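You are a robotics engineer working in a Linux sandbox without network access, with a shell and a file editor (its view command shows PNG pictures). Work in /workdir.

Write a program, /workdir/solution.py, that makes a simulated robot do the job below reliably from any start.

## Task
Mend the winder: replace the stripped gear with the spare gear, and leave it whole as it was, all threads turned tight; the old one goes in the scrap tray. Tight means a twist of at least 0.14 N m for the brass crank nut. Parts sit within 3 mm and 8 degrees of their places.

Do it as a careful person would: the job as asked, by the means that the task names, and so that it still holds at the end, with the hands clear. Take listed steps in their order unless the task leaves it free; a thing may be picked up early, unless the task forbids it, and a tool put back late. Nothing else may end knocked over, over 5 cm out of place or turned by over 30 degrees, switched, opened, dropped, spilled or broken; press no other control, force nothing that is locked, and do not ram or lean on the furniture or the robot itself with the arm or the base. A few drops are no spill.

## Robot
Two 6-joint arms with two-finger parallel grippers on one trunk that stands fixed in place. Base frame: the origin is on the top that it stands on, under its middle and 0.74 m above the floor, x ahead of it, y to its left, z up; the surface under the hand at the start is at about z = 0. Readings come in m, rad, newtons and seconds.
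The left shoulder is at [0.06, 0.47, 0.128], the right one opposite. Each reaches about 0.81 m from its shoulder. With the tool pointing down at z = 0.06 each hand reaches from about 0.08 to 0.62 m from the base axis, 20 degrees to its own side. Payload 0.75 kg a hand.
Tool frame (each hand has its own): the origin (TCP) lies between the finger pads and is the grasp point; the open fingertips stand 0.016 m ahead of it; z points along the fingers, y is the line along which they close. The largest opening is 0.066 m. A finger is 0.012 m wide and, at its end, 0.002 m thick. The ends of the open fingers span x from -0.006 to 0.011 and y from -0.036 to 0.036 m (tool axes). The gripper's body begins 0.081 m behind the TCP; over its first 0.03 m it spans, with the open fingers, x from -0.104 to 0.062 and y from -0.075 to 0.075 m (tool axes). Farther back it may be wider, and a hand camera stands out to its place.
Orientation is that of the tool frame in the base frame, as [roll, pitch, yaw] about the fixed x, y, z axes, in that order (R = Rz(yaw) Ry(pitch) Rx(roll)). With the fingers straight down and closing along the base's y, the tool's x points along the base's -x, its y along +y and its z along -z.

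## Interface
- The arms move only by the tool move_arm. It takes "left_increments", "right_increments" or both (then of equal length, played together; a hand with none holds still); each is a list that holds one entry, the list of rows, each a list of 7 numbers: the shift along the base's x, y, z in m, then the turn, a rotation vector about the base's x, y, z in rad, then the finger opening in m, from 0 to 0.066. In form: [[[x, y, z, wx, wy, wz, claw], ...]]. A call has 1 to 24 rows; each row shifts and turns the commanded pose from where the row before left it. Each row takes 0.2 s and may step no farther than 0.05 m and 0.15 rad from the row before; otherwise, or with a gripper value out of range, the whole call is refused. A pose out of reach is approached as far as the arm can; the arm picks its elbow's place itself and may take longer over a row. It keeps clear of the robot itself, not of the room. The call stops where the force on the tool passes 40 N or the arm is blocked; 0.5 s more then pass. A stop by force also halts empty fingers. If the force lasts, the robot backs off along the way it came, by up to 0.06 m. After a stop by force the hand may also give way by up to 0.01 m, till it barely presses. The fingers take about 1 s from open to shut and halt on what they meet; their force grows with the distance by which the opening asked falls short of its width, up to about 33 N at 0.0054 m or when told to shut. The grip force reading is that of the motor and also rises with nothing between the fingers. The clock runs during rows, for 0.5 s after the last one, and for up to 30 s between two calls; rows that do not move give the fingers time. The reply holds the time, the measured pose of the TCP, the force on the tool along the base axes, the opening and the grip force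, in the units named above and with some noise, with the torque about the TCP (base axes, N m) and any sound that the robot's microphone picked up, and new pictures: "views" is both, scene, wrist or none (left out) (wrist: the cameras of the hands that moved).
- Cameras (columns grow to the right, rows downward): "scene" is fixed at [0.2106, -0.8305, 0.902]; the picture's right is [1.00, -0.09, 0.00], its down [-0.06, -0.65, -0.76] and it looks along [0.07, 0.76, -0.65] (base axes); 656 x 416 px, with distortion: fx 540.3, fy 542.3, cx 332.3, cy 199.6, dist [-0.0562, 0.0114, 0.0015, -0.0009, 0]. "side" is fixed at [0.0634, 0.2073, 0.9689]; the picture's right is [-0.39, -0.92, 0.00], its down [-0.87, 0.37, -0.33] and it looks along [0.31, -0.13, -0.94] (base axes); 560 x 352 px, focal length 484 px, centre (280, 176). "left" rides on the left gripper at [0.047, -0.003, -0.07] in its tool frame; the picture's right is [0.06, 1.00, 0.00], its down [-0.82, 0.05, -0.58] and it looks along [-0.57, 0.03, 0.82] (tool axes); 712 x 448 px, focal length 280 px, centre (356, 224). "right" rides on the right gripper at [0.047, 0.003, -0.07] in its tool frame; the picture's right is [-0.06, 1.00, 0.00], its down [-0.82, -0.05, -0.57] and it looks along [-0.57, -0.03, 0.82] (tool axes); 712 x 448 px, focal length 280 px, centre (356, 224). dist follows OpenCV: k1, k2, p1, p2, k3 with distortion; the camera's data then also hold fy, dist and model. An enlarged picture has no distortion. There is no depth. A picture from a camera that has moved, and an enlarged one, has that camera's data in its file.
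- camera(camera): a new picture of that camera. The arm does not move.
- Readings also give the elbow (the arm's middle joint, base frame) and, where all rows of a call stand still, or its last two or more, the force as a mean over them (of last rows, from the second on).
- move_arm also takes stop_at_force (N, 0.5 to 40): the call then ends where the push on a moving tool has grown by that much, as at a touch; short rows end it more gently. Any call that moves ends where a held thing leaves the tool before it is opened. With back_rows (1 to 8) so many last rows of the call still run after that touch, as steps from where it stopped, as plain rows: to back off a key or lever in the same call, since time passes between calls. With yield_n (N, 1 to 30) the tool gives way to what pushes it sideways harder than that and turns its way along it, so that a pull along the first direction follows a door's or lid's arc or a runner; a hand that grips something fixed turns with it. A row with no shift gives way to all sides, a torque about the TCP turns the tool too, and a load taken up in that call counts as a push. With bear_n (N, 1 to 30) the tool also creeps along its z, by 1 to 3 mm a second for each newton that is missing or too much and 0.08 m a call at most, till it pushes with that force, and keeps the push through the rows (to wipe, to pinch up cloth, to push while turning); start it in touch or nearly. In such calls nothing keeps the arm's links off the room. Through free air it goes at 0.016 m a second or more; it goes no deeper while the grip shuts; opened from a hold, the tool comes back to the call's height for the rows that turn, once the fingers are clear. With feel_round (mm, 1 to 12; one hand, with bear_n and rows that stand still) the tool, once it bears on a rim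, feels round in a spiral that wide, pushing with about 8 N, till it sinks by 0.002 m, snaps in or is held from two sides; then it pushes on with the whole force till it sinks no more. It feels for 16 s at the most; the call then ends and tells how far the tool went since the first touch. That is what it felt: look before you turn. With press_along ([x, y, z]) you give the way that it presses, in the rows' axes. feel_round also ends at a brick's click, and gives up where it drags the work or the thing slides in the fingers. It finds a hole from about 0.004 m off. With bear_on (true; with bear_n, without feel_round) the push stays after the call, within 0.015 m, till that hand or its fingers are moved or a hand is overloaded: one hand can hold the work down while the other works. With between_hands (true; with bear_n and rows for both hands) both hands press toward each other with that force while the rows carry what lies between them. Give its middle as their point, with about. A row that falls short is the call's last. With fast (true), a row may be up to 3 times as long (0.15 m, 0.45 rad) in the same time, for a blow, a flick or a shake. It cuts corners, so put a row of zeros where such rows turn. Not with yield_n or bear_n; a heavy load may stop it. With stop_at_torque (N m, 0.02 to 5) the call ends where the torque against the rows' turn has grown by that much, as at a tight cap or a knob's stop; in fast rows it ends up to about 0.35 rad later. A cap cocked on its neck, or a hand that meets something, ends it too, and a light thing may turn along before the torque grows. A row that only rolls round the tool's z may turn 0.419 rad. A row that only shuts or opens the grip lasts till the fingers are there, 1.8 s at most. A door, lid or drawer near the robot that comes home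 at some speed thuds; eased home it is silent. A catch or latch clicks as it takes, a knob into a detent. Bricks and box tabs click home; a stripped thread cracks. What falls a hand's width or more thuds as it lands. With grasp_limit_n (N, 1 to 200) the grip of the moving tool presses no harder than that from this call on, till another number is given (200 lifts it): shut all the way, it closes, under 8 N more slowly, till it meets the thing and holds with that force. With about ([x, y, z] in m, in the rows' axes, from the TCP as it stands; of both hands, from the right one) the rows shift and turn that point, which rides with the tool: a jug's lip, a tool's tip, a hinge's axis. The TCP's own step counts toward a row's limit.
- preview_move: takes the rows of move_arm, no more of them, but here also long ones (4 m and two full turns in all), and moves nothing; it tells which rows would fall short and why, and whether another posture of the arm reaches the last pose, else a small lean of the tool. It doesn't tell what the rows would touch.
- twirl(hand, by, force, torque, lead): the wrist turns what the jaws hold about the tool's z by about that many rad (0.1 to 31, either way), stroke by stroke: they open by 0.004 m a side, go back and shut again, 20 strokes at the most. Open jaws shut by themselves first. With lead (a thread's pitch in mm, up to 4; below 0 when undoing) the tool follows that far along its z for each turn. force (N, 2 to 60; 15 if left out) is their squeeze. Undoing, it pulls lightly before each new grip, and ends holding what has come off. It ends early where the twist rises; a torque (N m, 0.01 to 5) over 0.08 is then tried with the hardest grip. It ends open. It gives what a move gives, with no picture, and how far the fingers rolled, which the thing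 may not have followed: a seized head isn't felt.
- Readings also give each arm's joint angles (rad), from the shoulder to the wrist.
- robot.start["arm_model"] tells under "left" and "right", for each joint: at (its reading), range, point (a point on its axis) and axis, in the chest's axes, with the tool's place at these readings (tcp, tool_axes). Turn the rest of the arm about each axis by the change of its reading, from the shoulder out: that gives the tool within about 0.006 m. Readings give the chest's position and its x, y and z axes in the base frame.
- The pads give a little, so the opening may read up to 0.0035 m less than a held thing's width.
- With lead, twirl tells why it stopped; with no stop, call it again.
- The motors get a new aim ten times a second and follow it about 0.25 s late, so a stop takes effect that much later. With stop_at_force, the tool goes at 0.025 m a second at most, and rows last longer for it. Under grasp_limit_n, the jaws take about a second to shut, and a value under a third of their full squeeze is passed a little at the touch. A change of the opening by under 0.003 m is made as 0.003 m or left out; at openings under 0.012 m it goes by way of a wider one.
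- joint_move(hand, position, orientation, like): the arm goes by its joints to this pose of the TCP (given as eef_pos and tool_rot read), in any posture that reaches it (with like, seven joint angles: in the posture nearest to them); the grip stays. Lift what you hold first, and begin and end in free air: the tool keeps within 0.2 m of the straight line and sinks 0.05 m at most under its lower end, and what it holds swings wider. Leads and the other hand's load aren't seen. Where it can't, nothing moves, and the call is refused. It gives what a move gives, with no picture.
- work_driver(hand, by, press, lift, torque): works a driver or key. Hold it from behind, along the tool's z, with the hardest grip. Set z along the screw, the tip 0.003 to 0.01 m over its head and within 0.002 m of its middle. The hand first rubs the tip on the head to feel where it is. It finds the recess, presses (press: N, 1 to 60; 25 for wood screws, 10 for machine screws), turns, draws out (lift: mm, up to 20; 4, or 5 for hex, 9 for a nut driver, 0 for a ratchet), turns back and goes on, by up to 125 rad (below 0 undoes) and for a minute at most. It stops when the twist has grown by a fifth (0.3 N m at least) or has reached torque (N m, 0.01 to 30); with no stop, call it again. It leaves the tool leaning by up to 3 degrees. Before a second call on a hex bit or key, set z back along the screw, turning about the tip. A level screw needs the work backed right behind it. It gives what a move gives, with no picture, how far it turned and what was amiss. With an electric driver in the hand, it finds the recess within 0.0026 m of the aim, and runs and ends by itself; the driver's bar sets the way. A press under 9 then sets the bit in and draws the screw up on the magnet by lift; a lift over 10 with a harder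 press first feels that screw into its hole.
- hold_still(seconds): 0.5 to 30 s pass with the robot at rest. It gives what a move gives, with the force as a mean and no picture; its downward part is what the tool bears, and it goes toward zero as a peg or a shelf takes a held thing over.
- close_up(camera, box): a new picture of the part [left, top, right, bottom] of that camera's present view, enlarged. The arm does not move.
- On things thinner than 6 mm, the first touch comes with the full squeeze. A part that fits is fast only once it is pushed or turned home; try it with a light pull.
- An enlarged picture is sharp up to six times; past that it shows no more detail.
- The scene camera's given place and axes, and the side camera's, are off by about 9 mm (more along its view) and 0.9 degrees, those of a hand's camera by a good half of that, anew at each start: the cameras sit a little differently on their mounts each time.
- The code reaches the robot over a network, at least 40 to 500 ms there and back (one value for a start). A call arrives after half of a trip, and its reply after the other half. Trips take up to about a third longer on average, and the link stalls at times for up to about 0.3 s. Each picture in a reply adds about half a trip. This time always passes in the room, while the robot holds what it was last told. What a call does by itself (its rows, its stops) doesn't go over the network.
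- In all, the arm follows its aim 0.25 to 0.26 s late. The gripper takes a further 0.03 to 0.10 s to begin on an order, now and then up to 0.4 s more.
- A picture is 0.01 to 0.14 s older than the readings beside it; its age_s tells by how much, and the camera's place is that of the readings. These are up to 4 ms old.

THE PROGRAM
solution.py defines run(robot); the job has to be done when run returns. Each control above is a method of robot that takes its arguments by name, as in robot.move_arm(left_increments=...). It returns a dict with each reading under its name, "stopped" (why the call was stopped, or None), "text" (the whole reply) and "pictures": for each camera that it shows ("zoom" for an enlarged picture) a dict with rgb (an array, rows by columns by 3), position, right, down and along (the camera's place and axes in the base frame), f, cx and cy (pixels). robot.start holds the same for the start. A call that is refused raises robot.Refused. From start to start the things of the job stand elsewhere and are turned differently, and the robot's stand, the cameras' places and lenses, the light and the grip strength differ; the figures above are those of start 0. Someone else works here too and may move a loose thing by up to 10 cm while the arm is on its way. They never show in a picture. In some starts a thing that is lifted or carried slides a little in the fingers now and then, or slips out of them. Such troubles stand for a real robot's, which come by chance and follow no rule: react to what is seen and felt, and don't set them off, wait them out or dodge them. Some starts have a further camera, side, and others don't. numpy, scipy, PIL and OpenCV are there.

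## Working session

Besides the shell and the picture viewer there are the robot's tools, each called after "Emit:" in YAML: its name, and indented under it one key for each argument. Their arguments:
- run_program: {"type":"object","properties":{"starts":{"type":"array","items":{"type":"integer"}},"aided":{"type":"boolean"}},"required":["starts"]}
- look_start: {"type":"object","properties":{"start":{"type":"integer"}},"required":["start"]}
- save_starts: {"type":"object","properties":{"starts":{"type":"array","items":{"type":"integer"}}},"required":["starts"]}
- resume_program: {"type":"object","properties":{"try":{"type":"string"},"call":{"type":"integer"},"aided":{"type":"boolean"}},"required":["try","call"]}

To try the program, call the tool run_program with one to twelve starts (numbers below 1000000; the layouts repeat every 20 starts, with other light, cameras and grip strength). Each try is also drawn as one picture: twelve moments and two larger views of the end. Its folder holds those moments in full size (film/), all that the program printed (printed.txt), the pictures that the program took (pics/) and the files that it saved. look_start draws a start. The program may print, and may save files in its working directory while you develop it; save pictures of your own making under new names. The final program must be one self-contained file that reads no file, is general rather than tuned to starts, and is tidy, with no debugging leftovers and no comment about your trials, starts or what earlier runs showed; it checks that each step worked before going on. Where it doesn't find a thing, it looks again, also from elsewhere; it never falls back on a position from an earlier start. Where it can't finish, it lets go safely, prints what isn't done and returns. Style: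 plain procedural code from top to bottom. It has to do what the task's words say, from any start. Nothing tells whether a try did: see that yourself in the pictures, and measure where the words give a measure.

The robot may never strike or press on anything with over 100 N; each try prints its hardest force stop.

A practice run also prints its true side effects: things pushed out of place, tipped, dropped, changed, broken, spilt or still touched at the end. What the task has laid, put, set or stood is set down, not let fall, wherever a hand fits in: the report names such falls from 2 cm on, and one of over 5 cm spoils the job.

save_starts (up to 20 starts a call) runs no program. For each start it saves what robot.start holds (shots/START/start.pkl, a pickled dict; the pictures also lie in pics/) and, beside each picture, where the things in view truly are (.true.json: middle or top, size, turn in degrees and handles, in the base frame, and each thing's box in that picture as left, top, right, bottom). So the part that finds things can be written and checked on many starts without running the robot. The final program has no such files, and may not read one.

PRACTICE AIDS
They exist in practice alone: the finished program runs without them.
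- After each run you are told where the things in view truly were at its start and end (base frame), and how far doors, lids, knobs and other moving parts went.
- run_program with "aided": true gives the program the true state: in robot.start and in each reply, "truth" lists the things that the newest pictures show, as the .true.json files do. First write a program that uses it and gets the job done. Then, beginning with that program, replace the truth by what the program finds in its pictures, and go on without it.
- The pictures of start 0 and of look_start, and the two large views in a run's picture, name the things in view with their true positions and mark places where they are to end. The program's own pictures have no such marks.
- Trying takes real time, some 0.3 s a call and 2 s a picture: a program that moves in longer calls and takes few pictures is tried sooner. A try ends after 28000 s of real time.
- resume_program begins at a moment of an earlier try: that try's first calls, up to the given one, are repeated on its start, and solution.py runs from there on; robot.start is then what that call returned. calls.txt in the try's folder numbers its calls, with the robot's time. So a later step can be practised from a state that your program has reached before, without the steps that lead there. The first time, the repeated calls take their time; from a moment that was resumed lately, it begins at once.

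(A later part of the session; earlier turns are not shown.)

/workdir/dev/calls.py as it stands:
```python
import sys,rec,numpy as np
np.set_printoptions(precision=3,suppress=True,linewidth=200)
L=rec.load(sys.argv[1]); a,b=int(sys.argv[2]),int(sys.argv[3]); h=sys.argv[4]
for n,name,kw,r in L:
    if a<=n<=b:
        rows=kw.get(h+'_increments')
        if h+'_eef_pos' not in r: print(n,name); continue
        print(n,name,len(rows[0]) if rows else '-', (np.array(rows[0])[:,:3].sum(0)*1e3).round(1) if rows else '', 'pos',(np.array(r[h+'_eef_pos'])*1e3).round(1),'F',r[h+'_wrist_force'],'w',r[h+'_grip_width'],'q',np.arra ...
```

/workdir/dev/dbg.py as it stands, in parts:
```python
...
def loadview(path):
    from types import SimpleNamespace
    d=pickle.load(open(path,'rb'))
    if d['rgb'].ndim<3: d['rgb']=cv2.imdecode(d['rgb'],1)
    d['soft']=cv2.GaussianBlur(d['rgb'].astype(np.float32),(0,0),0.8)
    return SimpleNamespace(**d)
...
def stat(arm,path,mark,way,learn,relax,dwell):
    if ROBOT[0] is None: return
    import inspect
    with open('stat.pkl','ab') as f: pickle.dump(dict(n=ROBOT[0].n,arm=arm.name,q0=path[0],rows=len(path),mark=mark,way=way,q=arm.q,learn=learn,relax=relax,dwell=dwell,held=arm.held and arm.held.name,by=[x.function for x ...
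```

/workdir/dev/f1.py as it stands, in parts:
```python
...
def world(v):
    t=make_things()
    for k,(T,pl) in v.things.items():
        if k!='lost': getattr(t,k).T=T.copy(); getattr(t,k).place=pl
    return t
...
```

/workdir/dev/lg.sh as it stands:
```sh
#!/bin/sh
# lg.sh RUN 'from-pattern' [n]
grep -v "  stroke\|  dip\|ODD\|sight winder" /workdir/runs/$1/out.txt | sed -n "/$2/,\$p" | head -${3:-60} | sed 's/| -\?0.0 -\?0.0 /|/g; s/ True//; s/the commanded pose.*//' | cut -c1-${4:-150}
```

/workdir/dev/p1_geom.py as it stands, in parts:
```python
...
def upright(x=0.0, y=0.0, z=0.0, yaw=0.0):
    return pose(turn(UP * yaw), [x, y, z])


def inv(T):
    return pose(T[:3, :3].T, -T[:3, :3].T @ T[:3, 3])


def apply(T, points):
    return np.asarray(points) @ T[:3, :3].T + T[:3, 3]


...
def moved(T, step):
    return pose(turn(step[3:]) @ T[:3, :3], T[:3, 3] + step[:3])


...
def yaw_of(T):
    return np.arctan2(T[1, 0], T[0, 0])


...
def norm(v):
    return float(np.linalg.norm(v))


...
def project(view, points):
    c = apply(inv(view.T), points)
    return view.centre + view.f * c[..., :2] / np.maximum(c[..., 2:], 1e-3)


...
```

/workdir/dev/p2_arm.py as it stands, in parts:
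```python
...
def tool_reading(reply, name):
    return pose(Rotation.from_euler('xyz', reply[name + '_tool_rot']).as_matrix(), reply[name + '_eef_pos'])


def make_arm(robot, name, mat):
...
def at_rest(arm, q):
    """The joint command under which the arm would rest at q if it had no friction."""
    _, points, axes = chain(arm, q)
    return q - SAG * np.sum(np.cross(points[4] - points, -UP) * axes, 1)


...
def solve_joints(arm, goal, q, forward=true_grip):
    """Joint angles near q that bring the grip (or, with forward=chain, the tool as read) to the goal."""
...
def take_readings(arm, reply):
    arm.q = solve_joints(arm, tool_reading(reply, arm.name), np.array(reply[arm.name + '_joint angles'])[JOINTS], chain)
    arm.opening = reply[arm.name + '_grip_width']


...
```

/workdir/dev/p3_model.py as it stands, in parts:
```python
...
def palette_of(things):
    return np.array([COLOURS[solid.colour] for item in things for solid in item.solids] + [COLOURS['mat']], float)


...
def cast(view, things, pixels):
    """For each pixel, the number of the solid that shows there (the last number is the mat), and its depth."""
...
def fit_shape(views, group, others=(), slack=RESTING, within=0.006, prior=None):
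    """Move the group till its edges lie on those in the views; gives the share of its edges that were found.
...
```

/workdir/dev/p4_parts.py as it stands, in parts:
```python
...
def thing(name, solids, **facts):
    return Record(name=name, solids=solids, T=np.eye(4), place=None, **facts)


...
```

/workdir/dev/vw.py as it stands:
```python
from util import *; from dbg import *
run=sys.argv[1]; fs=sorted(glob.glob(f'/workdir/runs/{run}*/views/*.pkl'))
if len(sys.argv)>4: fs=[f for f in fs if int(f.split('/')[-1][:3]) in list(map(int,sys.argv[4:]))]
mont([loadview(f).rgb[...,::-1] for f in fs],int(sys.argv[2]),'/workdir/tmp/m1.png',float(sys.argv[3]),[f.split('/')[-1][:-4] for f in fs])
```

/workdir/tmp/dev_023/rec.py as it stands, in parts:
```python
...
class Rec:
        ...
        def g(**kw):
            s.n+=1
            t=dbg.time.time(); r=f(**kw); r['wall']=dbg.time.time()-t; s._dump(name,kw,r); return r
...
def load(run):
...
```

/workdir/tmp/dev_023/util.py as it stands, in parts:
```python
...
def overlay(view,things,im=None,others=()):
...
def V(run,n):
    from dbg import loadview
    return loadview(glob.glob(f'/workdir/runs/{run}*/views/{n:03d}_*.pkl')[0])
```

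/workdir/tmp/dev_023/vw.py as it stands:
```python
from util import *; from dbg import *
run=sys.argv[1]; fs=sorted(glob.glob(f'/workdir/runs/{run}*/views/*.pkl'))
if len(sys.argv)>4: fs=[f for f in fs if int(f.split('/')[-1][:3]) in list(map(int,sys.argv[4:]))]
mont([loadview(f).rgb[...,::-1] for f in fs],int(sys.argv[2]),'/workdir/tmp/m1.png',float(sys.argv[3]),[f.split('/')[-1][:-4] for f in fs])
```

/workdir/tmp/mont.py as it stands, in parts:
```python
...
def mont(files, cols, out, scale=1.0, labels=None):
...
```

```bash
cd /workdir/dev; python3 calls.py 030_start26 555 577 left | cut -c1-220; sed -n '/^543 v127/,/^576/p' ../runs/030_start26/out.txt | grep -v 'sight winder' | cut -c1-150; python3 vw.py 030_start26 2 0.8 128 129 130 131
```

```text
555 move_arm 1 [0. 0. 0.] pos [337.5  56.   87.7] F [7.9, -11.1, 2.5] w 0.0281 q [ 0.986  0.578  1.194 -0.017  1.417 -0.469] 
556 move_arm 4 [0. 0. 0.] pos [337.2  56.1  87.6] F [5.1, -7.2, 4.4] w 0.0281 q [ 0.988  0.576  1.196 -0.017  1.417 -1.272] stopped in row 3 (left hand): the torque
557 move_arm 3 [ 1.6 -2.4 14.9] pos [338.7  55.8  90.9] F [1.0, 0.3, -6.8] w 0.0381 q [ 0.993  0.576  1.185 -0.035  1.424 -0.443] 
558 move_arm 1 [0. 0. 0.] pos [338.7  55.6  91.3] F [1.4, -0.2, -5.8] w 0.0381 q [ 0.993  0.576  1.185 -0.035  1.424 -0.436] 
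559 close_up
560 move_arm 4 [ 0.6 -2.3 -1.5] pos [339.1  52.5  95.8] F [-5.5, 10.0, -4.8] w 0.0381 q [ 0.995  0.576  1.169 -0.033  1.429 -0.435] 
561 move_arm 9 [ 0.4  1.5 47. ] pos [340.9  52.3 145.2] F [2.0, -1.9, -1.7] w 0.0381 q [ 0.997  0.553  1.042 -0.042  1.571 -0.435] 
562 move_arm 4 [-2.7  2.1  2.7] pos [338.   53.6 146.6] F [-2.7, 4.4, -4.5] w 0.0381 q [ 0.99   0.553  1.037 -0.019  1.59  -0.468] 
563 move_arm 4 [  0.1   0.1 -15.2] pos [338.2  53.9 133.5] F [-1.4, 0.9, -1.2] w 0.0381 q [ 0.988  0.557  1.077 -0.016  1.548 -0.476] 
564 move_arm 1 [0. 0. 0.] pos [338.2  53.9 133.5] F [-0.6, 0.0, -1.3] w 0.0381 q [ 0.988  0.557  1.075 -0.016  1.548 -0.476] 
565 close_up
566 move_arm 3 [ -1.4   0.6 -25. ] pos [337.4  55.2 118.5] F [2.6, -4.5, 7.3] w 0.0381 q [ 0.986  0.557  1.124 -0.014  1.501 -0.469] 
567 move_arm 7 [  1.8  -0.8 -19.8] pos [337.4  56.   88.1] F [-0.3, 1.7, -1.8] w 0.0381 q [ 0.986  0.572  1.199 -0.014  1.412 -0.468] 
568 move_arm 4 [ 0.6 -0.1 -1.3] pos [337.9  55.7  86.2] F [-3.1, 3.5, -3.3] w 0.0381 q [ 0.986  0.579  1.196 -0.016  1.412 -0.468] 
569 move_arm 4 [-0.4 -0.2 -0.1] pos [337.6  55.4  86.4] F [0.1, 1.3, -1.6] w 0.0381 q [ 0.988  0.578  1.196 -0.017  1.412 -0.468] 
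570 move_arm 1 [0. 0. 0.] pos [337.6  55.5  86.5] F [0.9, 0.3, 0.3] w 0.0282 q [ 0.988  0.578  1.196 -0.017  1.412 -0.468] 
571 move_arm 4 [0. 0. 0.] pos [337.5  57.1  86.6] F [3.8, -3.3, 3.5] w 0.0283 q [ 0.986  0.578  1.196 -0.017  1.419 -0.524] stopped in row 2 (left hand): the torque
572 move_arm 2 [ 1.4 -3.6 14.5] pos [338.6  54.3  88.3] F [-0.7, 1.0, -6.1] w 0.0383 q [ 0.988  0.578  1.19  -0.017  1.412 -0.456] 
573 move_arm 1 [0. 0. 0.] pos [338.7  54.1  88.8] F [0.3, -0.5, -5.9] w 0.0383 q [ 0.988  0.578  1.189 -0.017  1.412 -0.456] 
574 close_up
575 move_arm 4 [ 0.6 -2.1 -0.1] pos [339.8  51.3  93.6] F [0.5, 0.8, -2.0] w 0.0383 q [ 0.988  0.578  1.173 -0.017  1.415 -0.452] 
576 move_arm 9 [-0.4 -0.2 47.6] pos [339.9  49.3 144.6] F [-2.4, 3.9, -4.9] w 0.0383 q [ 0.99   0.546  1.056 -0.016  1.546 -0.449] 
577 move_arm 4 [-2.8  3.9  3.2] pos [337.7  52.8 147.7] F [4.7, -6.6, 1.7] w 0.0383 q [ 0.988  0.553  1.033 -0.014  1.59  -0.468] 
543 v127 sight nut 0.95 True [333.8 54.6 70.0 | -0.0 -0.0 -128.7] d [0.0 -0.4 -2.2 | 0.0 -0.0 -0.0]
543 v127 nut height 1.15
545 v127   settled 2 [0.1 -0.3 -0.5 | 0.1 0.0 0.1]
547 v127   stroke -1.62 0.05 28.4 -2.074 False
550 v127   stroke -1.62 0.03 28.4 -2.075 False
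553 v127   stroke -1.62 0.05 28.1 -2.071 False
556 v127 ODD {'stopped': 'stopped in row 3 (left hand): the torque grew by the amount asked; the commanded pose is now the measured one', 'stopped in 
556 v127   stroke -1.62 -0.33 28.1 -1.272 True
559 v129 sight nut 0.94 True [334.3 54.0 68.2 | -0.0 0.0 -128.7] d [0.1 -0.6 -1.7 | 0.0 0.0 -0.0]
559 v129 nut height -0.58
560 v129 MISHAP something is in the way of the left hand
565 v131 sight nut 0.95 True [333.9 54.3 68.6 | -0.0 0.0 -128.6] d [0.1 0.4 0.4 | 0.0 0.0 0.0]
569 v131   settled 2 [0.1 0.2 -0.2 | 0.0 -0.1 0.1]
571 v131 ODD {'stopped': 'stopped in row 2 (left hand): the torque grew by the amount asked; the commanded pose is now the measured one', 'stopped in 
571 v131   stroke -1.62 -0.23 28.3 -0.524 True
574 v133 sight nut 0.94 True [334.3 54.0 68.2 | -0.0 0.0 -128.6] d [0.1 -0.2 -0.4 | 0.0 0.0 -0.0]
574 v133 nut height -0.58
575 v133 MISHAP something is in the way of the left hand
580 v135 sight nut 0.95 True [334.0 54.2 68.5 | -0.0 0.0 -128.6] d [0.1 0.2 0.3 | 0.0 0.0 -0.0]
590 v135   settled 8 [-0.4 -0.2 -1.5 | 0.5 -0.4 -0.1]
592 v135 ODD {'stopped': 'stopped in row 2 (left hand): the torque grew by the amount asked; the commanded pose is now the measured one', 'stopped in 
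592 v135   stroke -1.62 -0.14 28.5 -0.551 True
595 v137 sight nut 0.94 True [334.2 54.1 68.2 | -0.0 0.0 -128.6] d [-0.0 -0.1 -0.2 | 0.0 0.0 -0.0]
595 v137 nut height -0.55
596 v137 MISHAP something is in the way of the left hand
601 v139 sight nut 0.94 True [333.9 54.3 68.6 | -0.0 0.0 -128.6] d [0.0 0.2 0.4 | 0.0 0.0 0.0]
604 v139   settled 1 [-0.3 -0.1 -0.1 | 0.0 -0.1 -0.0]
606 v139 ODD {'stopped': 'stopped in row 2 (left hand): the torque grew by the amount asked; the commanded pose is now the measured one', 'stopped in 
606 v139   stroke -1.62 -0.15 28.5 -0.598 True
609 v141 sight nut 0.95 True [334.1 54.1 68.3 | -0.0 0.0 -128.6] d [-0.1 -0.2 -0.3 | 0.0 0.0 -0.0]
609 v141 nut height -0.51
610 v141 MISHAP something is in the way of the left hand
615 v143 sight nut 0.95 True [334.0 54.2 68.5 | -0.0 0.0 -128.6] d [0.0 0.2 0.2 | 0.0 0.0 -0.0]
619 v143   settled 2 [0.3 0.0 0.3 | 0.1 -0.0 0.1]
621 v143 ODD {'stopped': 'stopped in row 2 (left hand): the torque grew by the amount asked; the commanded pose is now the measured one', 'stopped in 
621 v143   stroke -1.62 -0.06 28.4 -0.625 True
624 v145 sight nut 0.95 True [334.4 54.1 68.3 | -0.0 0.0 -128.6] d [0.1 -0.1 -0.2 | 0.0 0.0 -0.0]
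624 v145 nut height -0.45
625 v145 MISHAP something is in the way of the left hand
630 v147 sight nut 0.95 True [334.0 54.1 68.3 | -0.0 0.0 -128.6] d [0.0 0.1 -0.1 | 0.0 0.0 0.0]
633 v147   settled 1 [0.0 -0.4 -0.1 | -0.1 -0.2 0.1]
635 v147 ODD {'stopped': 'stopped in row 3 (left hand): the torque grew by the amount asked; the commanded pose is now the measured one', 'stopped in 
635 v147   stroke -1.62 -0.1 28.4 -0.722 True
638 v149 sight nut 0.95 True [334.4 54.0 68.3 | -0.0 0.0 -128.6] d [0.1 -0.0 0.0 | 0.0 0.0 -0.0]
638 v149 nut height -0.52
639 v149 MISHAP something is in the way of the left hand
644 v151 sight nut 0.94 True [334.0 54.2 68.5 | -0.0 0.0 -128.6] d [-0.1 0.1 0.2 | 0.0 0.0 0.0]
650 v151   settled 4 [-0.0 -0.0 -0.3 | 0.0 0.0 0.0]
652 v151 ODD {'stopped': 'stopped in row 3 (left hand): the torque grew by the amount asked; the commanded pose is now the measured one', 'stopped in 
652 v151   stroke -1.62 -0.11 28.5 -0.655 True
655 v153 sight nut 0.94 True [334.2 54.1 68.1 | -0.0 0.0 -128.6] d [-0.1 -0.0 -0.4 | 0.0 0.0 -0.0]
655 v153 nut height -0.74
656 v153 MISHAP something is in the way of the left hand
661 v155 sight nut 0.95 True [334.0 54.2 68.6 | -0.0 0.0 -128.6] d [0.1 0.1 0.5 | 0.0 0.0 0.0]
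665 v155   settled 2 [-0.2 -0.2 0.6 | 0.1 -0.0 0.0]
667 v155 ODD {'stopped': 'stopped in row 2 (left hand): the torque grew by the amount asked; the commanded pose is now the measured one', 'stopped in 
667 v155   stroke -1.62 -0.19 28.5 -0.614 True
670 v157 sight nut 0.94 True [334.3 54.1 68.3 | -0.0 0.0 -128.6] d [0.0 -0.2 -0.3 | 0.0 0.0 -0.0]
670 v157 nut height -0.52
671 v157 MISHAP something is in the way of the left hand
676 v159 sight nut 0.94 True [334.0 54.3 68.7 | -0.0 0.0 -128.6] d [-0.1 0.2 0.4 | 0.0 0.0 0.0]
678 v159   settled 0 [-0.2 0.4 0.8 | 0.2 0.0 -0.2]
680 v159 ODD {'stopped': 'stopped in row 2 (left hand): the torque grew by the amount asked; the commanded pose is now the measured one', 'stopped in 
680 v159   stroke -1.62 -0.07 28.5 -0.588 True
683 v161 sight nut 0.94 True [334.3 54.1 68.4 | -0.0 0.0 -128.6] d [0.1 -0.2 -0.3 | 0.0 0.0 -0.0]
683 v161 nut height -0.43
684 v161 MISHAP something is in the way of the left hand
684 v161 FAILED it has gone wrong too often Traceback (most recent call last):
  File "solution.py", line 1762, in run
    persist(shop, *steps[0][1:])
    ~~~~~~~^^^^^^^^^^^^^^^^^^^^^
  File "solution.py", line 1568, in persist
    raise Failed('it has gone wrong too often')
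<run_path>.Failed: it has gone wrong too often

687 v161 END sim 1106 wall 1905
```

View /workdir/tmp/m1.png

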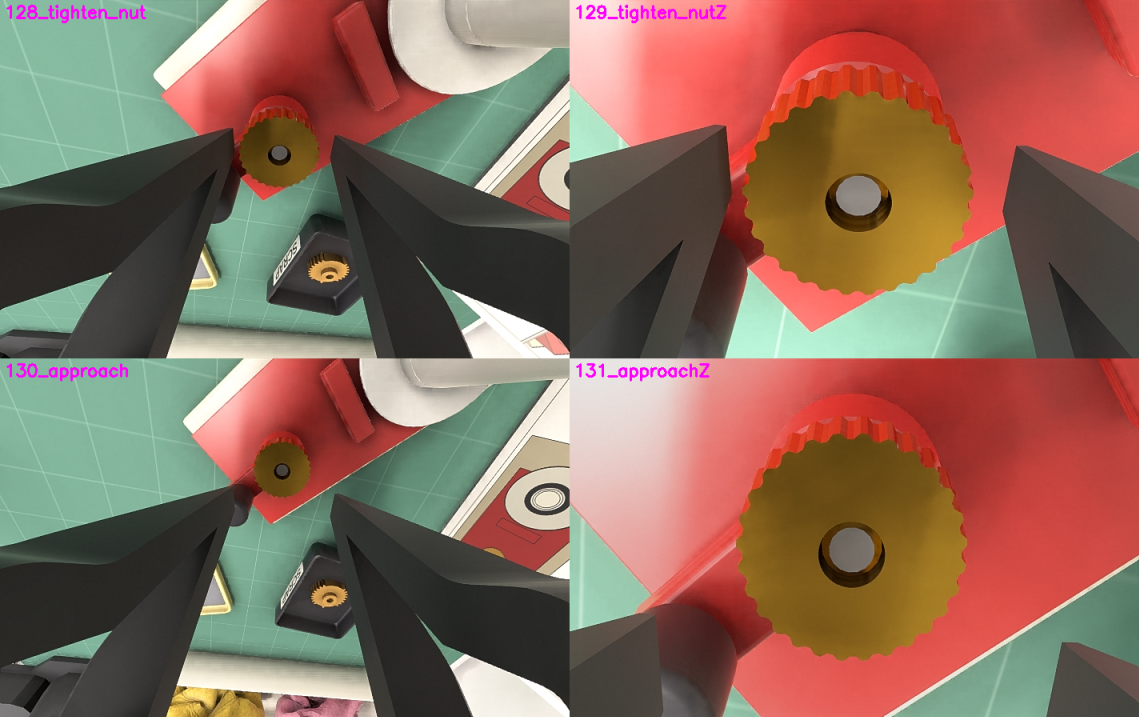

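```bash
cd /workdir/dev; cat calls.py; cat rec.py; grep -h -A0 "ODD" ../runs/030_start26/out.txt | head -1 | cut -c1-600
```

```text
import sys,rec,numpy as np
np.set_printoptions(precision=3,suppress=True,linewidth=200)
L=rec.load(sys.argv[1]); a,b=int(sys.argv[2]),int(sys.argv[3]); h=sys.argv[4]
for n,name,kw,r in L:
    if a<=n<=b:
        rows=kw.get(h+'_increments')
        if h+'_eef_pos' not in r: print(n,name); continue
        print(n,name,len(rows[0]) if rows else '-', (np.array(rows[0])[:,:3].sum(0)*1e3).round(1) if rows else '', 'pos',(np.array(r[h+'_eef_pos'])*1e3).round(1),'F',r[h+'_wrist_force'],'w',r[h+'_grip_width'],'q',np.array(r[h+'_joint angles'])[[0,1,3,4,5,6]],(r['stopped'] or '')[:40])
import pickle, numpy as np, os, dbg
class Rec:
    """wraps robot; logs every call and reply (without rgb) to log.pkl"""
    def __init__(s, robot, n=0):
        s._r=robot; s.start=robot.start; s.Refused=robot.Refused; s.n=n; s.t=robot.start.get('time_s',0)
        s._f=open('log.pkl','wb'); s._dump('start',{},robot.start); dbg.ROBOT[0]=s
    def _dump(s,name,kw,r):
        d=dict(r); s.t=r.get('time_s',s.t)
        d['pictures']={c:{k:v for k,v in p.items() if k!='rgb'} for c,p in (r.get('pictures') or {}).items()}
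        pickle.dump((s.n,name,kw,d),s._f); s._f.flush()
        odd={k:v for k,v in d.items() if not k.startswith(('left','right','chest')) and k not in('text','time_s','pictures','arm_model','stops so far','wall') and v}
        if odd and name!='start': dbg.note('ODD',odd)
    def __getattr__(s,name):
        f=getattr(s._r,name)
        def g(**kw):
            s.n+=1
            t=dbg.time.time(); r=f(**kw); r['wall']=dbg.time.time()-t; s._dump(name,kw,r); return r
        return g
def load(run):
    import glob
    out=[]
    with open(glob.glob(f'/workdir/runs/{run}*/log.pkl')[0],'rb') as f:
        while True:
            try: out.append(pickle.load(f))
            except EOFError: break
    return out
556 v127 ODD {'stopped': 'stopped in row 3 (left hand): the torque grew by the amount asked; the commanded pose is now the measured one', 'stopped in row 3 (left hand)': 'the torque grew by the amount asked; the commanded pose is now the measured one'}
```

```bash
cd /workdir/dev; cat > an24.py <<'EOF'
from p2_arm import *
import rec,sys,pickle,glob
np.set_printoptions(precision=1,suppress=True,linewidth=200)
for run in sys.argv[1:]:
    L=rec.load(run); robot=Record(start=L[0][3]); 
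    S={}
    with open(glob.glob(f'/workdir/runs/{run}*/stat.pkl')[0],'rb') as f:
        while True:
            try: s=pickle.load(f); S[s['n']]=s
            except EOFError: break
    for name in ('left','right'):
        arm=make_arm(robot,name,None); nominal=arm.command.copy(); stops=0; out=[]
        for n,nm,kw,r in L[1:]:
            rows=kw.get(name+'_increments')
            if not rows: continue
            for row in rows[0]: nominal=moved(nominal,np.array(row[:6]))
            take_readings(arm,r)
            if r['stopped']:
                nominal=tool_reading(r,name); stops+=1; continue
            if n in S and S[n]['relax']:
                qc=solve_joints(arm,nominal,arm.q,chain); out.append((n,stops,*(1e3*(qc-at_rest(arm,arm.q))),*(1e3*(at_rest(arm,arm.q)-arm.q)[1:3])))
        out=np.array(out)
        if stops:
            print(run,name,'stops',stops)
            a=out[out[:,1]==0]; print('  before first 20',np.median(a[:20,2:],0),' last 20',np.median(a[-20:,2:],0))
            for k in range(1,min(stops,4)+1):
                a=out[out[:,1]==k]
                if len(a): print('  after',k,len(a),np.median(a[:,2:],0))
EOF
python3 an24.py 030_start26 030_start22 030_start27 030_start33 025_start5 025_start15
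```

```text
030_start26 left stops 9
  before first 20 [  0.3   0.4  -8.2   2.2  15.1  -1.5 -26.3  -5.9]  last 20 [ -1.   -4.4   0.3   4.7   5.9  -3.4 -26.4  -5.9]
  after 1 7 [ -6.7  10.3  15.4  18.4 -15.2 -35.8 -26.4  -5.9]
  after 2 13 [ -1.5  16.4   9.7   2.3   0.7 -22.4 -26.4  -5.9]
  after 3 6 [  0.5  16.    8.3   3.3  -3.8 -24.1 -26.4  -5.9]
  after 4 7 [  0.5  17.4   7.8   1.8  -3.6 -21.7 -26.4  -5.9]
030_start22 left stops 6
  before first 20 [ -2.5  -1.8  -5.2   7.4   7.   -1.6 -26.3  -5.9]  last 20 [ -0.5  -7.6   4.3   2.8  -0.9  -0.5 -26.4  -5.9]
  after 1 6 [-11.4   0.2  42.9  28.3 -39.7 -33.9 -26.5  -6. ]
  after 2 9 [ -0.4  19.3   6.9   0.9  -2.9 -31.  -26.5  -5.9]
  after 3 6 [ -0.1  20.9   2.3   4.    0.1 -27.9 -26.5  -5.9]
030_start27 right stops 4
  before first 20 [  6.3  -4.2  -0.1  -7.1   2.6   5.6 -19.4  -5.5]  last 20 [  2.2  -4.8   0.6   3.7   1.3  -3.4 -19.5  -5.5]
  after 1 8 [  8.3   8.3  12.1 -17.4  -9.8  42.5 -19.5  -5.5]
  after 2 6 [  0.2  14.3   4.2  -1.4  -0.5  27.8 -19.6  -5.4]
  after 4 2 [ -6.1  12.7  11.9  -0.6  -4.6  24.9 -14.8  -5.8]
030_start33 left stops 9
  before first 20 [ -2.1  -3.3  -3.4   5.3   8.   -3.6 -23.6  -5.7]  last 20 [  1.1 -10.    8.2   0.3  -5.9  -3.4 -23.7  -5.8]
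  after 1 5 [ -5.5  11.6  15.7  16.8 -12.3 -30.3 -23.7  -5.9]
  after 2 8 [ -0.3  15.2   9.3   2.6   1.7 -40.7 -23.7  -5.7]
  after 3 9 [ -2.   18.    6.4   6.1  -1.4 -34.2 -23.7  -5.7]
  after 4 6 [ -1.3  12.7   8.5   4.4  -2.8 -33.  -23.7  -5.8]
025_start5 left stops 5
  before first 20 [ -1.7  -3.5  -3.    5.    5.6  -2.8 -23.   -5.7]  last 20 [  1.5  -5.    1.2  -1.5   1.7   5.  -20.7  -5.4]
  after 1 151 [  4.7   8.4  17.8  -0.1 -15.3   5.2 -20.6  -5.6]
  after 2 5 [ -8.8   6.6  24.3  22.9 -28.  -31.9 -23.2  -5.7]
025_start5 right stops 1
  before first 20 [ -3.   -4.6  -3.    6.7   1.4  -4.  -20.2  -5.4]  last 20 [ -3.3  -7.7   0.3   8.4  -0.4  -5.  -20.3  -5. ]
  after 1 27 [ -4.2   9.5  14.3   4.2  -5.9  -7.3 -20.3  -5.4]
025_start15 right stops 3
  before first 20 [  2.2  -8.3   7.   -1.4  -5.8   0.8 -20.8  -5.5]  last 20 [ -2.8  -5.7   5.    9.3  -0.3  -9.5 -20.8  -5.6]
  after 1 5 [  5.4  13.3   4.8 -12.5  -3.3  26.4 -20.8  -5.5]
  after 3 2 [ -6.8  11.6  15.3  -0.9  -5.1  17.8 -15.2  -5.9]
```

```bash
cd /workdir/dev; for d in ../runs/030* ../runs/025*; do echo $(basename $d) $(grep -h "shank" $d/out.txt | sed 's/np.float64//g; s/[()]//g; s/^[0-9]* //; s/shank//; s/ gear//') "blocked:" $(grep -c blocked $d/out.txt); done | cut -c1-230; cat > an25.py <<'EOF'
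from f1 import *
ims=[]
for run in sys.argv[1:]:
    for f in sorted(glob.glob(f'/workdir/runs/{run}/views/*measure_shankZ.pkl')):
        v=loadview(f); t=world(v); g=min((t.large,t.pinion),key=lambda g:norm(project(v,apply(g.T,[0,0,.05]))-[356,224]))
        v.rgb=(255*(v.rgb/255.)**0.55).astype(np.uint8)
        ims.append(overlay(v,[g],others=[t.base,t.cover])[:,130:580])
mont(ims,4,'/workdir/tmp/m1.png',0.75,['']*len(ims))
EOF
python3 an25.py 030_start25 030_start22 030_start26 030_start27
```

```text
030_start20 v102 pinion [0.86, -0.5, 0.33, -13.6, 0.41, 13.9] v114 large [0.87, 0.3, 0.4, -14.9, 0.47, 12.6] blocked: 4
030_start22 v85 pinion [0.83, -0.6, 0.29, -26.3, 0.26, 22.5] v98 pinion [0.77, -1.4, 0.21, -32.4, 0.19, 27.0] v118 large [0.63, -1.4, 0.45, -18.6, 0.42, 21.9] blocked: 4
030_start24 v85 pinion [0.92, -0.2, 0.58, -7.9, 0.5, 14.5] v97 large [0.8, -0.5, 0.47, -24.2, 0.42, 33.1] blocked: 1
030_start25 v100 pinion [0.74, -1.4, 0.41, -27.5, 0.4, 19.5] v112 large [0.41, 3.5, 0.39, -26.4, 0.31, 28.6] blocked: 11
030_start26 v85 pinion [0.87, 0.3, 0.58, -11.7, 0.78, 4.7] v97 large [0.87, 3.1, 0.41, -27.8, 0.82, 4.0] blocked: 0
030_start27 v73 pinion [0.93, 0.2, 0.54, -9.3, 0.87, 1.6] v85 large [0.92, -0.3, 0.82, -3.4, 0.67, 6.0] blocked: 0
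030_start29 v85 pinion [0.85, 0.6, 0.33, -34.7, 0.46, 16.8] v97 large [0.82, 0.3, 0.43, -24.9, 0.48, 16.9] blocked: 0
030_start31 v85 pinion [0.88, -0.5, 0.48, -14.7, 0.38, 34.7] v97 large [0.76, -1.5, 0.35, -22.3, 0.35, 25.5] blocked: 0
030_start32 v87 pinion [0.75, -0.4, 0.38, -28.7, 0.39, 24.0] v99 large [0.71, 1.6, 0.37, -27.2, 0.36, 29.2] blocked: 1
030_start33 v85 pinion [0.91, 0.1, 0.46, -12.4, 0.55, 12.2] v98 pinion [0.92, -0.3, 0.45, -13.5, 0.54, 11.4] v110 large [0.92, -0.3, 0.4, -17.6, 0.61, 10.2] blocked: 0
025_start11 v88 pinion [0.86, -0.7, 0.39, -14.8, 0.32, 29.3] v100 large [0.77, 1.6, 0.27, -24.7, 0.27, 25.2] blocked: 0
025_start12 blocked: 0
025_start15 v79 pinion [0.93, -0.2, 0.52, -11.2, 0.73, 5.1] v91 large [0.92, 0.1, 0.44, -16.7, 0.55, 18.7] blocked: 1
025_start4 blocked: 0
025_start5 v119 pinion [0.83, 0.3, 0.34, -25.7, 0.39, 17.7] v131 large [0.72, -1.4, 0.46, -21.9, 0.45, 27.8] blocked: 2
025_start6 blocked: 0
025_start8 v81 pinion [0.83, -0.4, 0.38, -22.1, 0.35, 33.4] v93 large [0.85, -0.0, 0.31, -20.0, 0.32, 30.3] blocked: 0
025_start9 blocked: 0
```

View /workdir/tmp/m1.png

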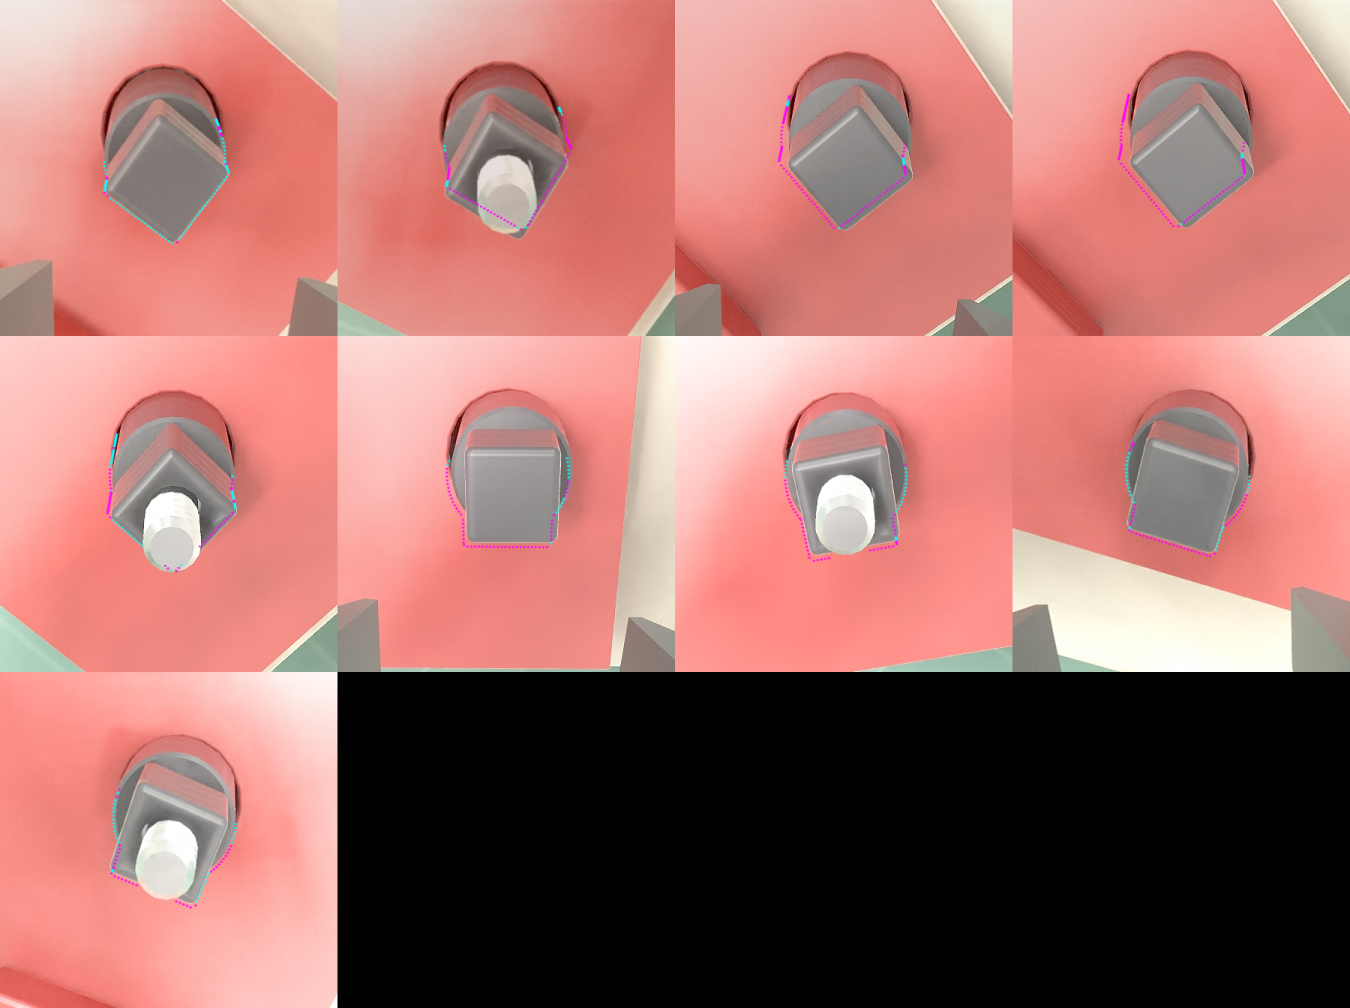

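```bash
cd /workdir/dev; cat > an26.py <<'EOF'
from f1 import *
last=None
for f in sorted(glob.glob(f'/workdir/runs/{sys.argv[1]}/views/*.pkl')):
    v=loadview(f)
    if not hasattr(v,'things'): continue
    t=world(v); s=' '.join(f'{k} '+mm(inv(t.base.T)@getattr(t,k).T) for k in ('large','pinion'))+str(t.large.place)+str(t.base.place)
    if s!=last: print(f[-28:],mm(t.base.T),s)
    last=s
EOF
python3 an26.py 030_start25 | sed 's/-0\.0/0.0/g' | uniq -f8 | head; ./lg.sh 030_start25 '== put the stripped' 50 150
```

```text
art25/views/009_approach.pkl [189.1 92.2 0.0 | 0.0 0.0 -99.7] large [50.0 0.0 16.0 | 0.0 0.0 0.0] pinion [-43.6 0.0 16.0 | 0.0 0.0 0.0]winderwinder
art25/views/101_approach.pkl [188.7 92.0 0.0 | 0.0 0.0 -100.1] large [50.0 0.0 16.0 | 0.0 0.0 0.0] pinion [-43.6 0.0 16.0 | 0.0 0.0 -1.4]winderwinder
art25/views/113_approach.pkl [188.2 93.6 0.0 | 0.0 0.0 -99.7] large [50.0 0.0 16.0 | 0.0 0.0 3.5] pinion [-43.6 0.0 16.0 | 0.0 0.0 -1.4]winderwinder
213 v46 == put the stripped gear in the scrap tray sim 351 wall 627
213 v46 grasp stripped gear [1.5 0.0 2.2 | 180.0 0.0 180.0] [189.6 97.9 18.2 | -180.0 -0.0 80.1]
218 v48   free stripped gear 0.79 [190.1 99.4 15.5 | 0.1 0.1 -99.9]
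218 v48 sight stripped gear 0.79 [190.0 99.5 16.0 |-99.9] d [0.0 0.7 -0.0 |-0.0]
222 v48   settled 2 [0.1 0.3 -0.3 | 0.2 -0.1 -0.0]
223 v48 width stripped gear 40.7
225 v50   free stripped gear 0.82 [189.9 99.9 16.1 | -0.1 0.1 -99.9]
225 v50 in fingers stripped gear 0.83 [-0.1 0.3 0.0 |0.0]
225 v50 hold stripped gear [1.0 0.1 1.8 | 179.9 0.1 -180.0]
226 v50 lifted stripped gear [-0.5 1.6 35.1 | -0.1 -0.0 0.1] 40.7
231 v52   fits [(np.float64(0.78), 0.93, '[80.4 -80.2 18.8 | -0.2 0.9 -29.8]')]
231 v52 check_hold stripped gear 0.94 0.93 [-0.0 -0.0 0.2 | -0.0 1.0 -0.0]
232 v52 set_down stripped gear [80.0 -80.0 0.0 |-30.0] 2.9
233 v52  stands -0.3
235 v52 grasp stripped gear [1.5 0.0 2.2 | 180.0 0.0 180.0] [82.3 -81.3 2.2 | 180.0 0.0 150.2]
242 v54   free stripped gear 0.01 [78.8 -80.6 -0.1 |-29.8]
242 v54 sight stripped gear 0.01 [78.8 -80.6 0.0 |-29.8] d [-2.2 0.0 0.0 |0.0]
242 v54 MISHAP the stripped gear is not where it was
250 v57 look_for stripped gear 0 [81.0 -80.6 0.0 |-29.8]
250 v57   upright 0.72 [83.0 -2.2 2.5 |-0.0]
250 v57   place [ 85. -10.  19.] 0.228
250 v57   place [ 60. -35.  69.] 0.1
250 v57   place [ 80. -65.  99.] 0.063
259 v63   poses [(304, '[84.0 -0.8 9.8 | -0.4 -3.9 -105.3]'), (303, '[83.8 -0.9 9.9 | -0.5 -2.4 -169.1]'), (303, '[83.3 -0.5 8.6 | -1.0 1.5 19.4]')]
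259 v63   fits [(np.float64(0.89), 0.89, '[83.1 -1.0 -0.1 | -0.1 1.2 0.0]'), (np.float64(0.89), 0.89, '[83.1 -1.0 -0.1 | 0.2 1.0 22.6]'), (np.float64(
259 v63   free stripped gear 0.89 [83.1 -1.0 -0.1 | -0.2 1.2 0.1]
259 v63 grasp stripped gear [1.5 0.0 2.2 | 180.0 0.0 180.0] [84.9 -1.0 2.2 | -180.0 -0.0 -179.9]
263 v65   free stripped gear 0.91 [83.9 -1.3 -1.1 | -0.1 -0.5 0.1]
263 v65 sight stripped gear 0.89 [83.4 -1.2 -0.0 |0.1] d [-0.0 -0.3 0.0 |0.0]
266 v65   settled 1 [0.3 -0.0 -0.7 | -0.2 -0.2 -0.0]
267 v65 width stripped gear 40.7
269 v67   free stripped gear 0.89 [83.3 -0.6 -0.8 | -0.3 -0.1 0.1]
269 v67 in fingers stripped gear 0.89 [-0.6 0.7 -0.0 |-0.0]
269 v67 hold stripped gear [2.0 0.1 0.7 | -179.5 -0.1 179.7]
270 v67 lifted stripped gear [0.1 -0.1 18.9 | -0.1 -0.0 0.0] 40.7
273 v68 sight scrap tray 0.85 [410.8 -122.0 -0.0 |99.1] d [1.2 0.3 -0.0 |-0.5]
277 v70   fits [(np.float64(0.81), 0.96, '[410.9 -122.2 23.1 | -0.4 0.7 39.6]')]
277 v70 check_hold stripped gear 0.97 0.96 [-0.1 -0.1 0.4 | 0.1 0.6 -0.0]
278 v70 set_down stripped gear [410.8 -122.0 4.0 |39.6] 4.0
280 v70  stands 0.3
284 v72   free stripped gear 0.9 [411.9 -121.0 2.8 | 0.0 -0.3 39.6]
284 v72 sight stripped gear 0.84 [411.2 -121.6 5.0 |39.6] d [-0.3 -0.2 1.0 |0.0]
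284 v72 == fit the spare gear sim 490 wall 827
284 v72 grasp spare gear [1.5 0.0 2.2 | 180.0 0.0 180.0] [212.9 -122.0 7.2 | 180.0 -0.0 -180.0]
287 v74   free spare gear 0.95 [210.7 -121.7 5.0 | 0.1 0.2 0.0]
287 v74 sight spare gear 0.95 [210.8 -121.7 5.0 |0.0] d [-0.6 0.2 -0.0 |0.0]
295 v74   settled 6 [0.2 0.8 0.6 | 0.2 -0.3 0.3]
296 v74 width spare gear 40.7
298 v76   free spare gear 0.97 [210.4 -121.3 5.7 | -0.0 0.6 0.1]
298 v76 in fingers spare gear 0.97 [0.2 0.5 0.0 |0.1]
```

```bash
cd /workdir/dev; cat > an27.py <<'EOF'
from f1 import *
v0,v=V('030_start25',111),V('030_start25',112); t=world(v); print(v0.exact,mm(v0.T),mm(v.T))
things=[t.base,t.large,t.pinion,t.cover,t.cone]
r,c=np.mgrid[:448,:712]; sh,d=cast(v,things,np.column_stack([c.ravel(),r.ravel()]))
im=palette_of(things)[sh].reshape(448,712,3).astype(np.uint8)[...,::-1]
G=[t.base,t.large,t.pinion,t.cover,t.cone,t.spare]
from p3_model import expected_edges,match_edges
cv2.imwrite('../tmp/m1.png',np.hstack([overlay(v0,G),cv2.addWeighted(im,0.5,v.rgb[...,::-1].copy(),0.5,0)]))
EOF
python3 an27.py; grep "sight winder" ../runs/030_start25/out.txt | tail -22 | cut -c1-130
```

```text
True [166.7 69.9 190.2 | 144.6 -0.4 19.6] [166.7 70.0 190.1 | 144.6 -0.4 19.6]
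176 v38 sight winder 0.95 True [188.7 92.1 0.0 | -0.0 -0.0 -100.0] d [0.1 0.4 0.0 | 0.0 0.0 0.2]
197 v44 sight winder 0.87 True [188.6 92.0 0.0 | -0.0 0.0 -99.9] d [-0.2 -0.1 -0.0 | 0.0 -0.0 0.0]
218 v48 sight winder 0.83 True [188.7 91.4 0.0 | -0.0 -0.0 -99.9] d [0.2 -0.5 0.0 | -0.0 0.0 0.0]
328 v84 sight winder 0.83 True [188.7 91.3 0.0 | -0.0 -0.0 -99.9] d [-0.1 -0.1 0.0 | 0.0 -0.0 -0.0]
342 v88 sight winder 0.91 True [188.9 92.4 0.0 | -0.0 -0.0 -100.0] d [0.3 1.0 0.0 | -0.0 -0.0 -0.0]
358 v91 sight winder 0.88 True [189.0 92.8 0.0 | -0.0 0.0 -99.9] d [0.0 0.4 0.0 | 0.0 -0.0 0.0]
373 v93 sight winder 0.83 True [188.6 92.5 0.0 | -0.0 0.0 -99.9] d [-0.4 -0.3 -0.0 | -0.0 -0.0 0.0]
385 v95 sight winder 0.86 True [188.9 92.6 0.0 | -0.0 0.0 -99.9] d [0.3 0.1 0.0 | 0.0 -0.0 -0.0]
402 v98 sight winder 0.64 True [188.5 94.1 0.0 | -0.0 0.0 -99.8] d [-0.4 1.5 -0.0 | 0.0 -0.0 0.1]
405 v99 sight winder 0.83 True [188.7 92.0 0.0 | -0.0 0.0 -100.1] d [0.2 -2.1 -0.0 | -0.0 -0.0 -0.3]
422 v106 sight winder 0.87 True [188.8 93.6 0.0 | -0.0 0.0 -100.1] d [0.2 1.5 -0.0 | 0.0 -0.0 0.0]
433 v110 sight winder 0.93 True [188.8 92.9 0.0 | -0.0 0.0 -100.0] d [-0.0 -0.7 -0.0 | 0.0 0.0 0.1]
436 v111 sight winder 0.72 True [188.2 93.6 0.0 | -0.0 0.0 -99.7] d [-0.6 0.7 -0.0 | 0.0 -0.0 0.4]
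451 v118 sight winder 0.74 True [188.3 93.5 0.0 | 0.0 0.0 -99.6] d [0.1 -0.1 -0.0 | -0.0 -0.0 0.1]
463 v120 sight winder 0.75 True [188.3 93.5 0.0 | 0.0 0.0 -99.5] d [-0.0 0.0 -0.0 | -0.0 -0.0 0.1]
471 v122 sight winder 0.74 True [188.3 93.5 0.0 | 0.0 0.0 -99.5] d [-0.0 0.0 -0.0 | -0.0 -0.0 0.0]
481 v124 sight winder 0.75 True [188.3 93.6 0.0 | 0.0 0.0 -99.4] d [-0.0 0.0 -0.0 | -0.0 -0.0 0.0]
489 v126 sight winder 0.74 True [188.2 93.6 0.0 | 0.0 0.0 -99.4] d [-0.0 0.1 -0.0 | -0.0 -0.0 0.0]
498 v128 sight winder 0.75 True [188.2 93.5 0.0 | 0.0 0.0 -99.4] d [-0.1 -0.1 -0.0 | 0.0 -0.0 0.0]
506 v130 sight winder 0.77 True [188.2 93.5 0.0 | 0.0 0.0 -99.4] d [0.1 0.0 -0.0 | -0.0 -0.0 0.0]
516 v132 sight winder 0.76 True [188.2 93.5 0.0 | 0.0 0.0 -99.4] d [-0.0 -0.0 0.0 | -0.0 -0.0 -0.0]
524 v134 sight winder 0.73 True [188.2 93.5 0.0 | 0.0 0.0 -99.4] d [0.0 0.0 -0.0 | -0.0 -0.0 -0.0]
```

View /workdir/tmp/m1.png

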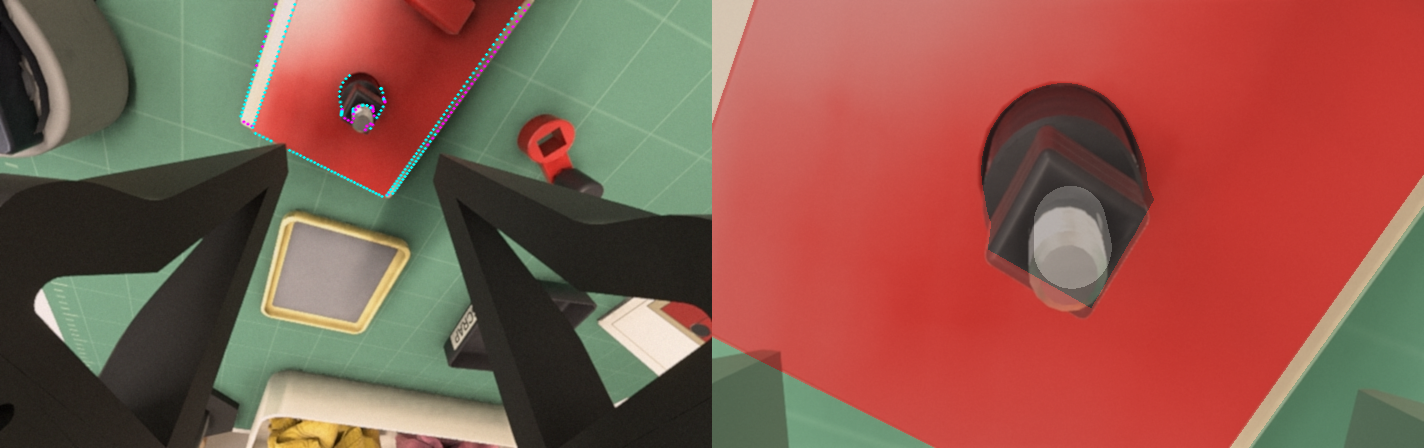

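```bash
cd /workdir/dev; cat > an28.py <<'EOF'
from f1 import *
import rec
run=sys.argv[1]
L=rec.load(run); print({c:{k:v for k,v in p.items() if k in('f','fy','dist','model','cx','cy')} for c,p in L[0][3]['pictures'].items() if c in('left','right')})
for n in map(int,sys.argv[2:]):
    v=V(run,n); vs=[v]
    try:
        z=glob.glob(f'/workdir/runs/{run}/views/{n+1:03d}_*Z.pkl')
        if z: vs.append(loadview(z[0]))
    except: pass
    t=world(vs[-1]); W=[x for x in vars(t).values() if x.place=='winder']; H=[x for x in vars(t).values() if x.place=='hand']
    out=f'{n} cam z {v.T[2,3]*1e3:.0f}'
    pin=thing('pin',t.base.solids[2:4]); pin.T=t.base.T.copy(); plate=thing('plate',t.base.solids[:2]); plate.T=t.base.T.copy()
    W=[x for x in W if x is not t.base]+[pin,plate]
    for it in (plate,t.cover,t.large,t.pinion,pin):
        if not any(it is w for w in W): continue
        was=it.T.copy(); s=fit_shape(vs,[it],[w for w in W+H if w is not it],np.array([.003,.003,1e-5,1e-5,1e-5,.1 if it is not pin else 1e-5]),0.003)
        off={'large gear':0,'pinion':0.0936,'pin':.05,'plate':.05,'cover':.05}[it.name]
        P=apply(it.T,[0,0,0])+apply(upright(yaw=yaw_of(it.T if it.name in('pin','plate','cover') else t.base.T)),[off,0,0])
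        if s>0.3: out+=f' | {it.name[:5]} {s:.2f} {P[0]*1e3:.1f},{P[1]*1e3:.1f} {np.degrees(yaw_of(it.T)):.1f}'
        it.T=was
    print(out)
EOF
python3 an28.py 030_start25 47 83 87 90 92 94 97 99 105 109 111 117 119
```

```text
{'right': {'f': 280.3, 'cx': 356.0, 'cy': 224.0}, 'left': {'f': 280.3, 'cx': 356.0, 'cy': 224.0}}
47 cam z 152 | plate 0.95 180.1,41.9 -99.9 | large 0.95 180.2,44.2 -100.1 | pinio 0.68 180.0,42.9 -99.5 | pin 0.61 180.3,42.2 -99.9
83 cam z 144 | plate 0.96 180.1,41.9 -99.9 | large 0.87 180.0,43.5 -100.2 | pinio 0.79 180.5,42.8 -98.9 | pin 0.64 180.1,41.8 -99.9
87 cam z 149 | plate 0.93 180.1,41.8 -99.9 | large 0.95 180.2,44.2 -100.1 | pinio 0.72 180.1,42.8 -99.6 | pin 0.59 180.3,42.1 -99.9
90 cam z 116
92 cam z 184
94 cam z 183
97 cam z 127 | plate 0.79 180.3,42.8 -99.9 | large 0.63 179.7,43.0 -101.1 | pinio 0.66 180.3,42.8 -99.0
99 cam z 189 | plate 0.95 180.2,42.4 -100.0 | cover 0.97 179.8,43.5 -99.7 | pinio 0.73 179.8,43.0 -101.5
105 cam z 238 | plate 0.91 180.0,42.0 -99.9 | cover 0.91 179.7,43.9 -99.7 | pin 0.58 180.1,42.1 -100.1
109 cam z 247 | plate 0.97 180.1,42.3 -99.9 | cover 0.94 179.8,43.7 -99.7 | large 0.83 180.2,43.8 -100.1 | pin 0.64 180.2,42.3 -100.1
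111 cam z 190 | plate 0.95 180.1,42.2 -100.0 | cover 0.97 179.7,43.5 -99.7 | large 0.79 180.0,42.8 -101.0 | pin 0.58 179.2,44.1 -99.7
117 cam z 180 | plate 0.93 180.6,44.1 -99.9 | cover 0.95 179.8,43.3 -99.6 | large 0.32 180.3,44.5 -96.2
119 cam z 181 | plate 0.93 180.6,44.1 -99.9 | cover 0.94 179.8,43.2 -99.6 | large 0.68 179.9,46.3 -96.1
```

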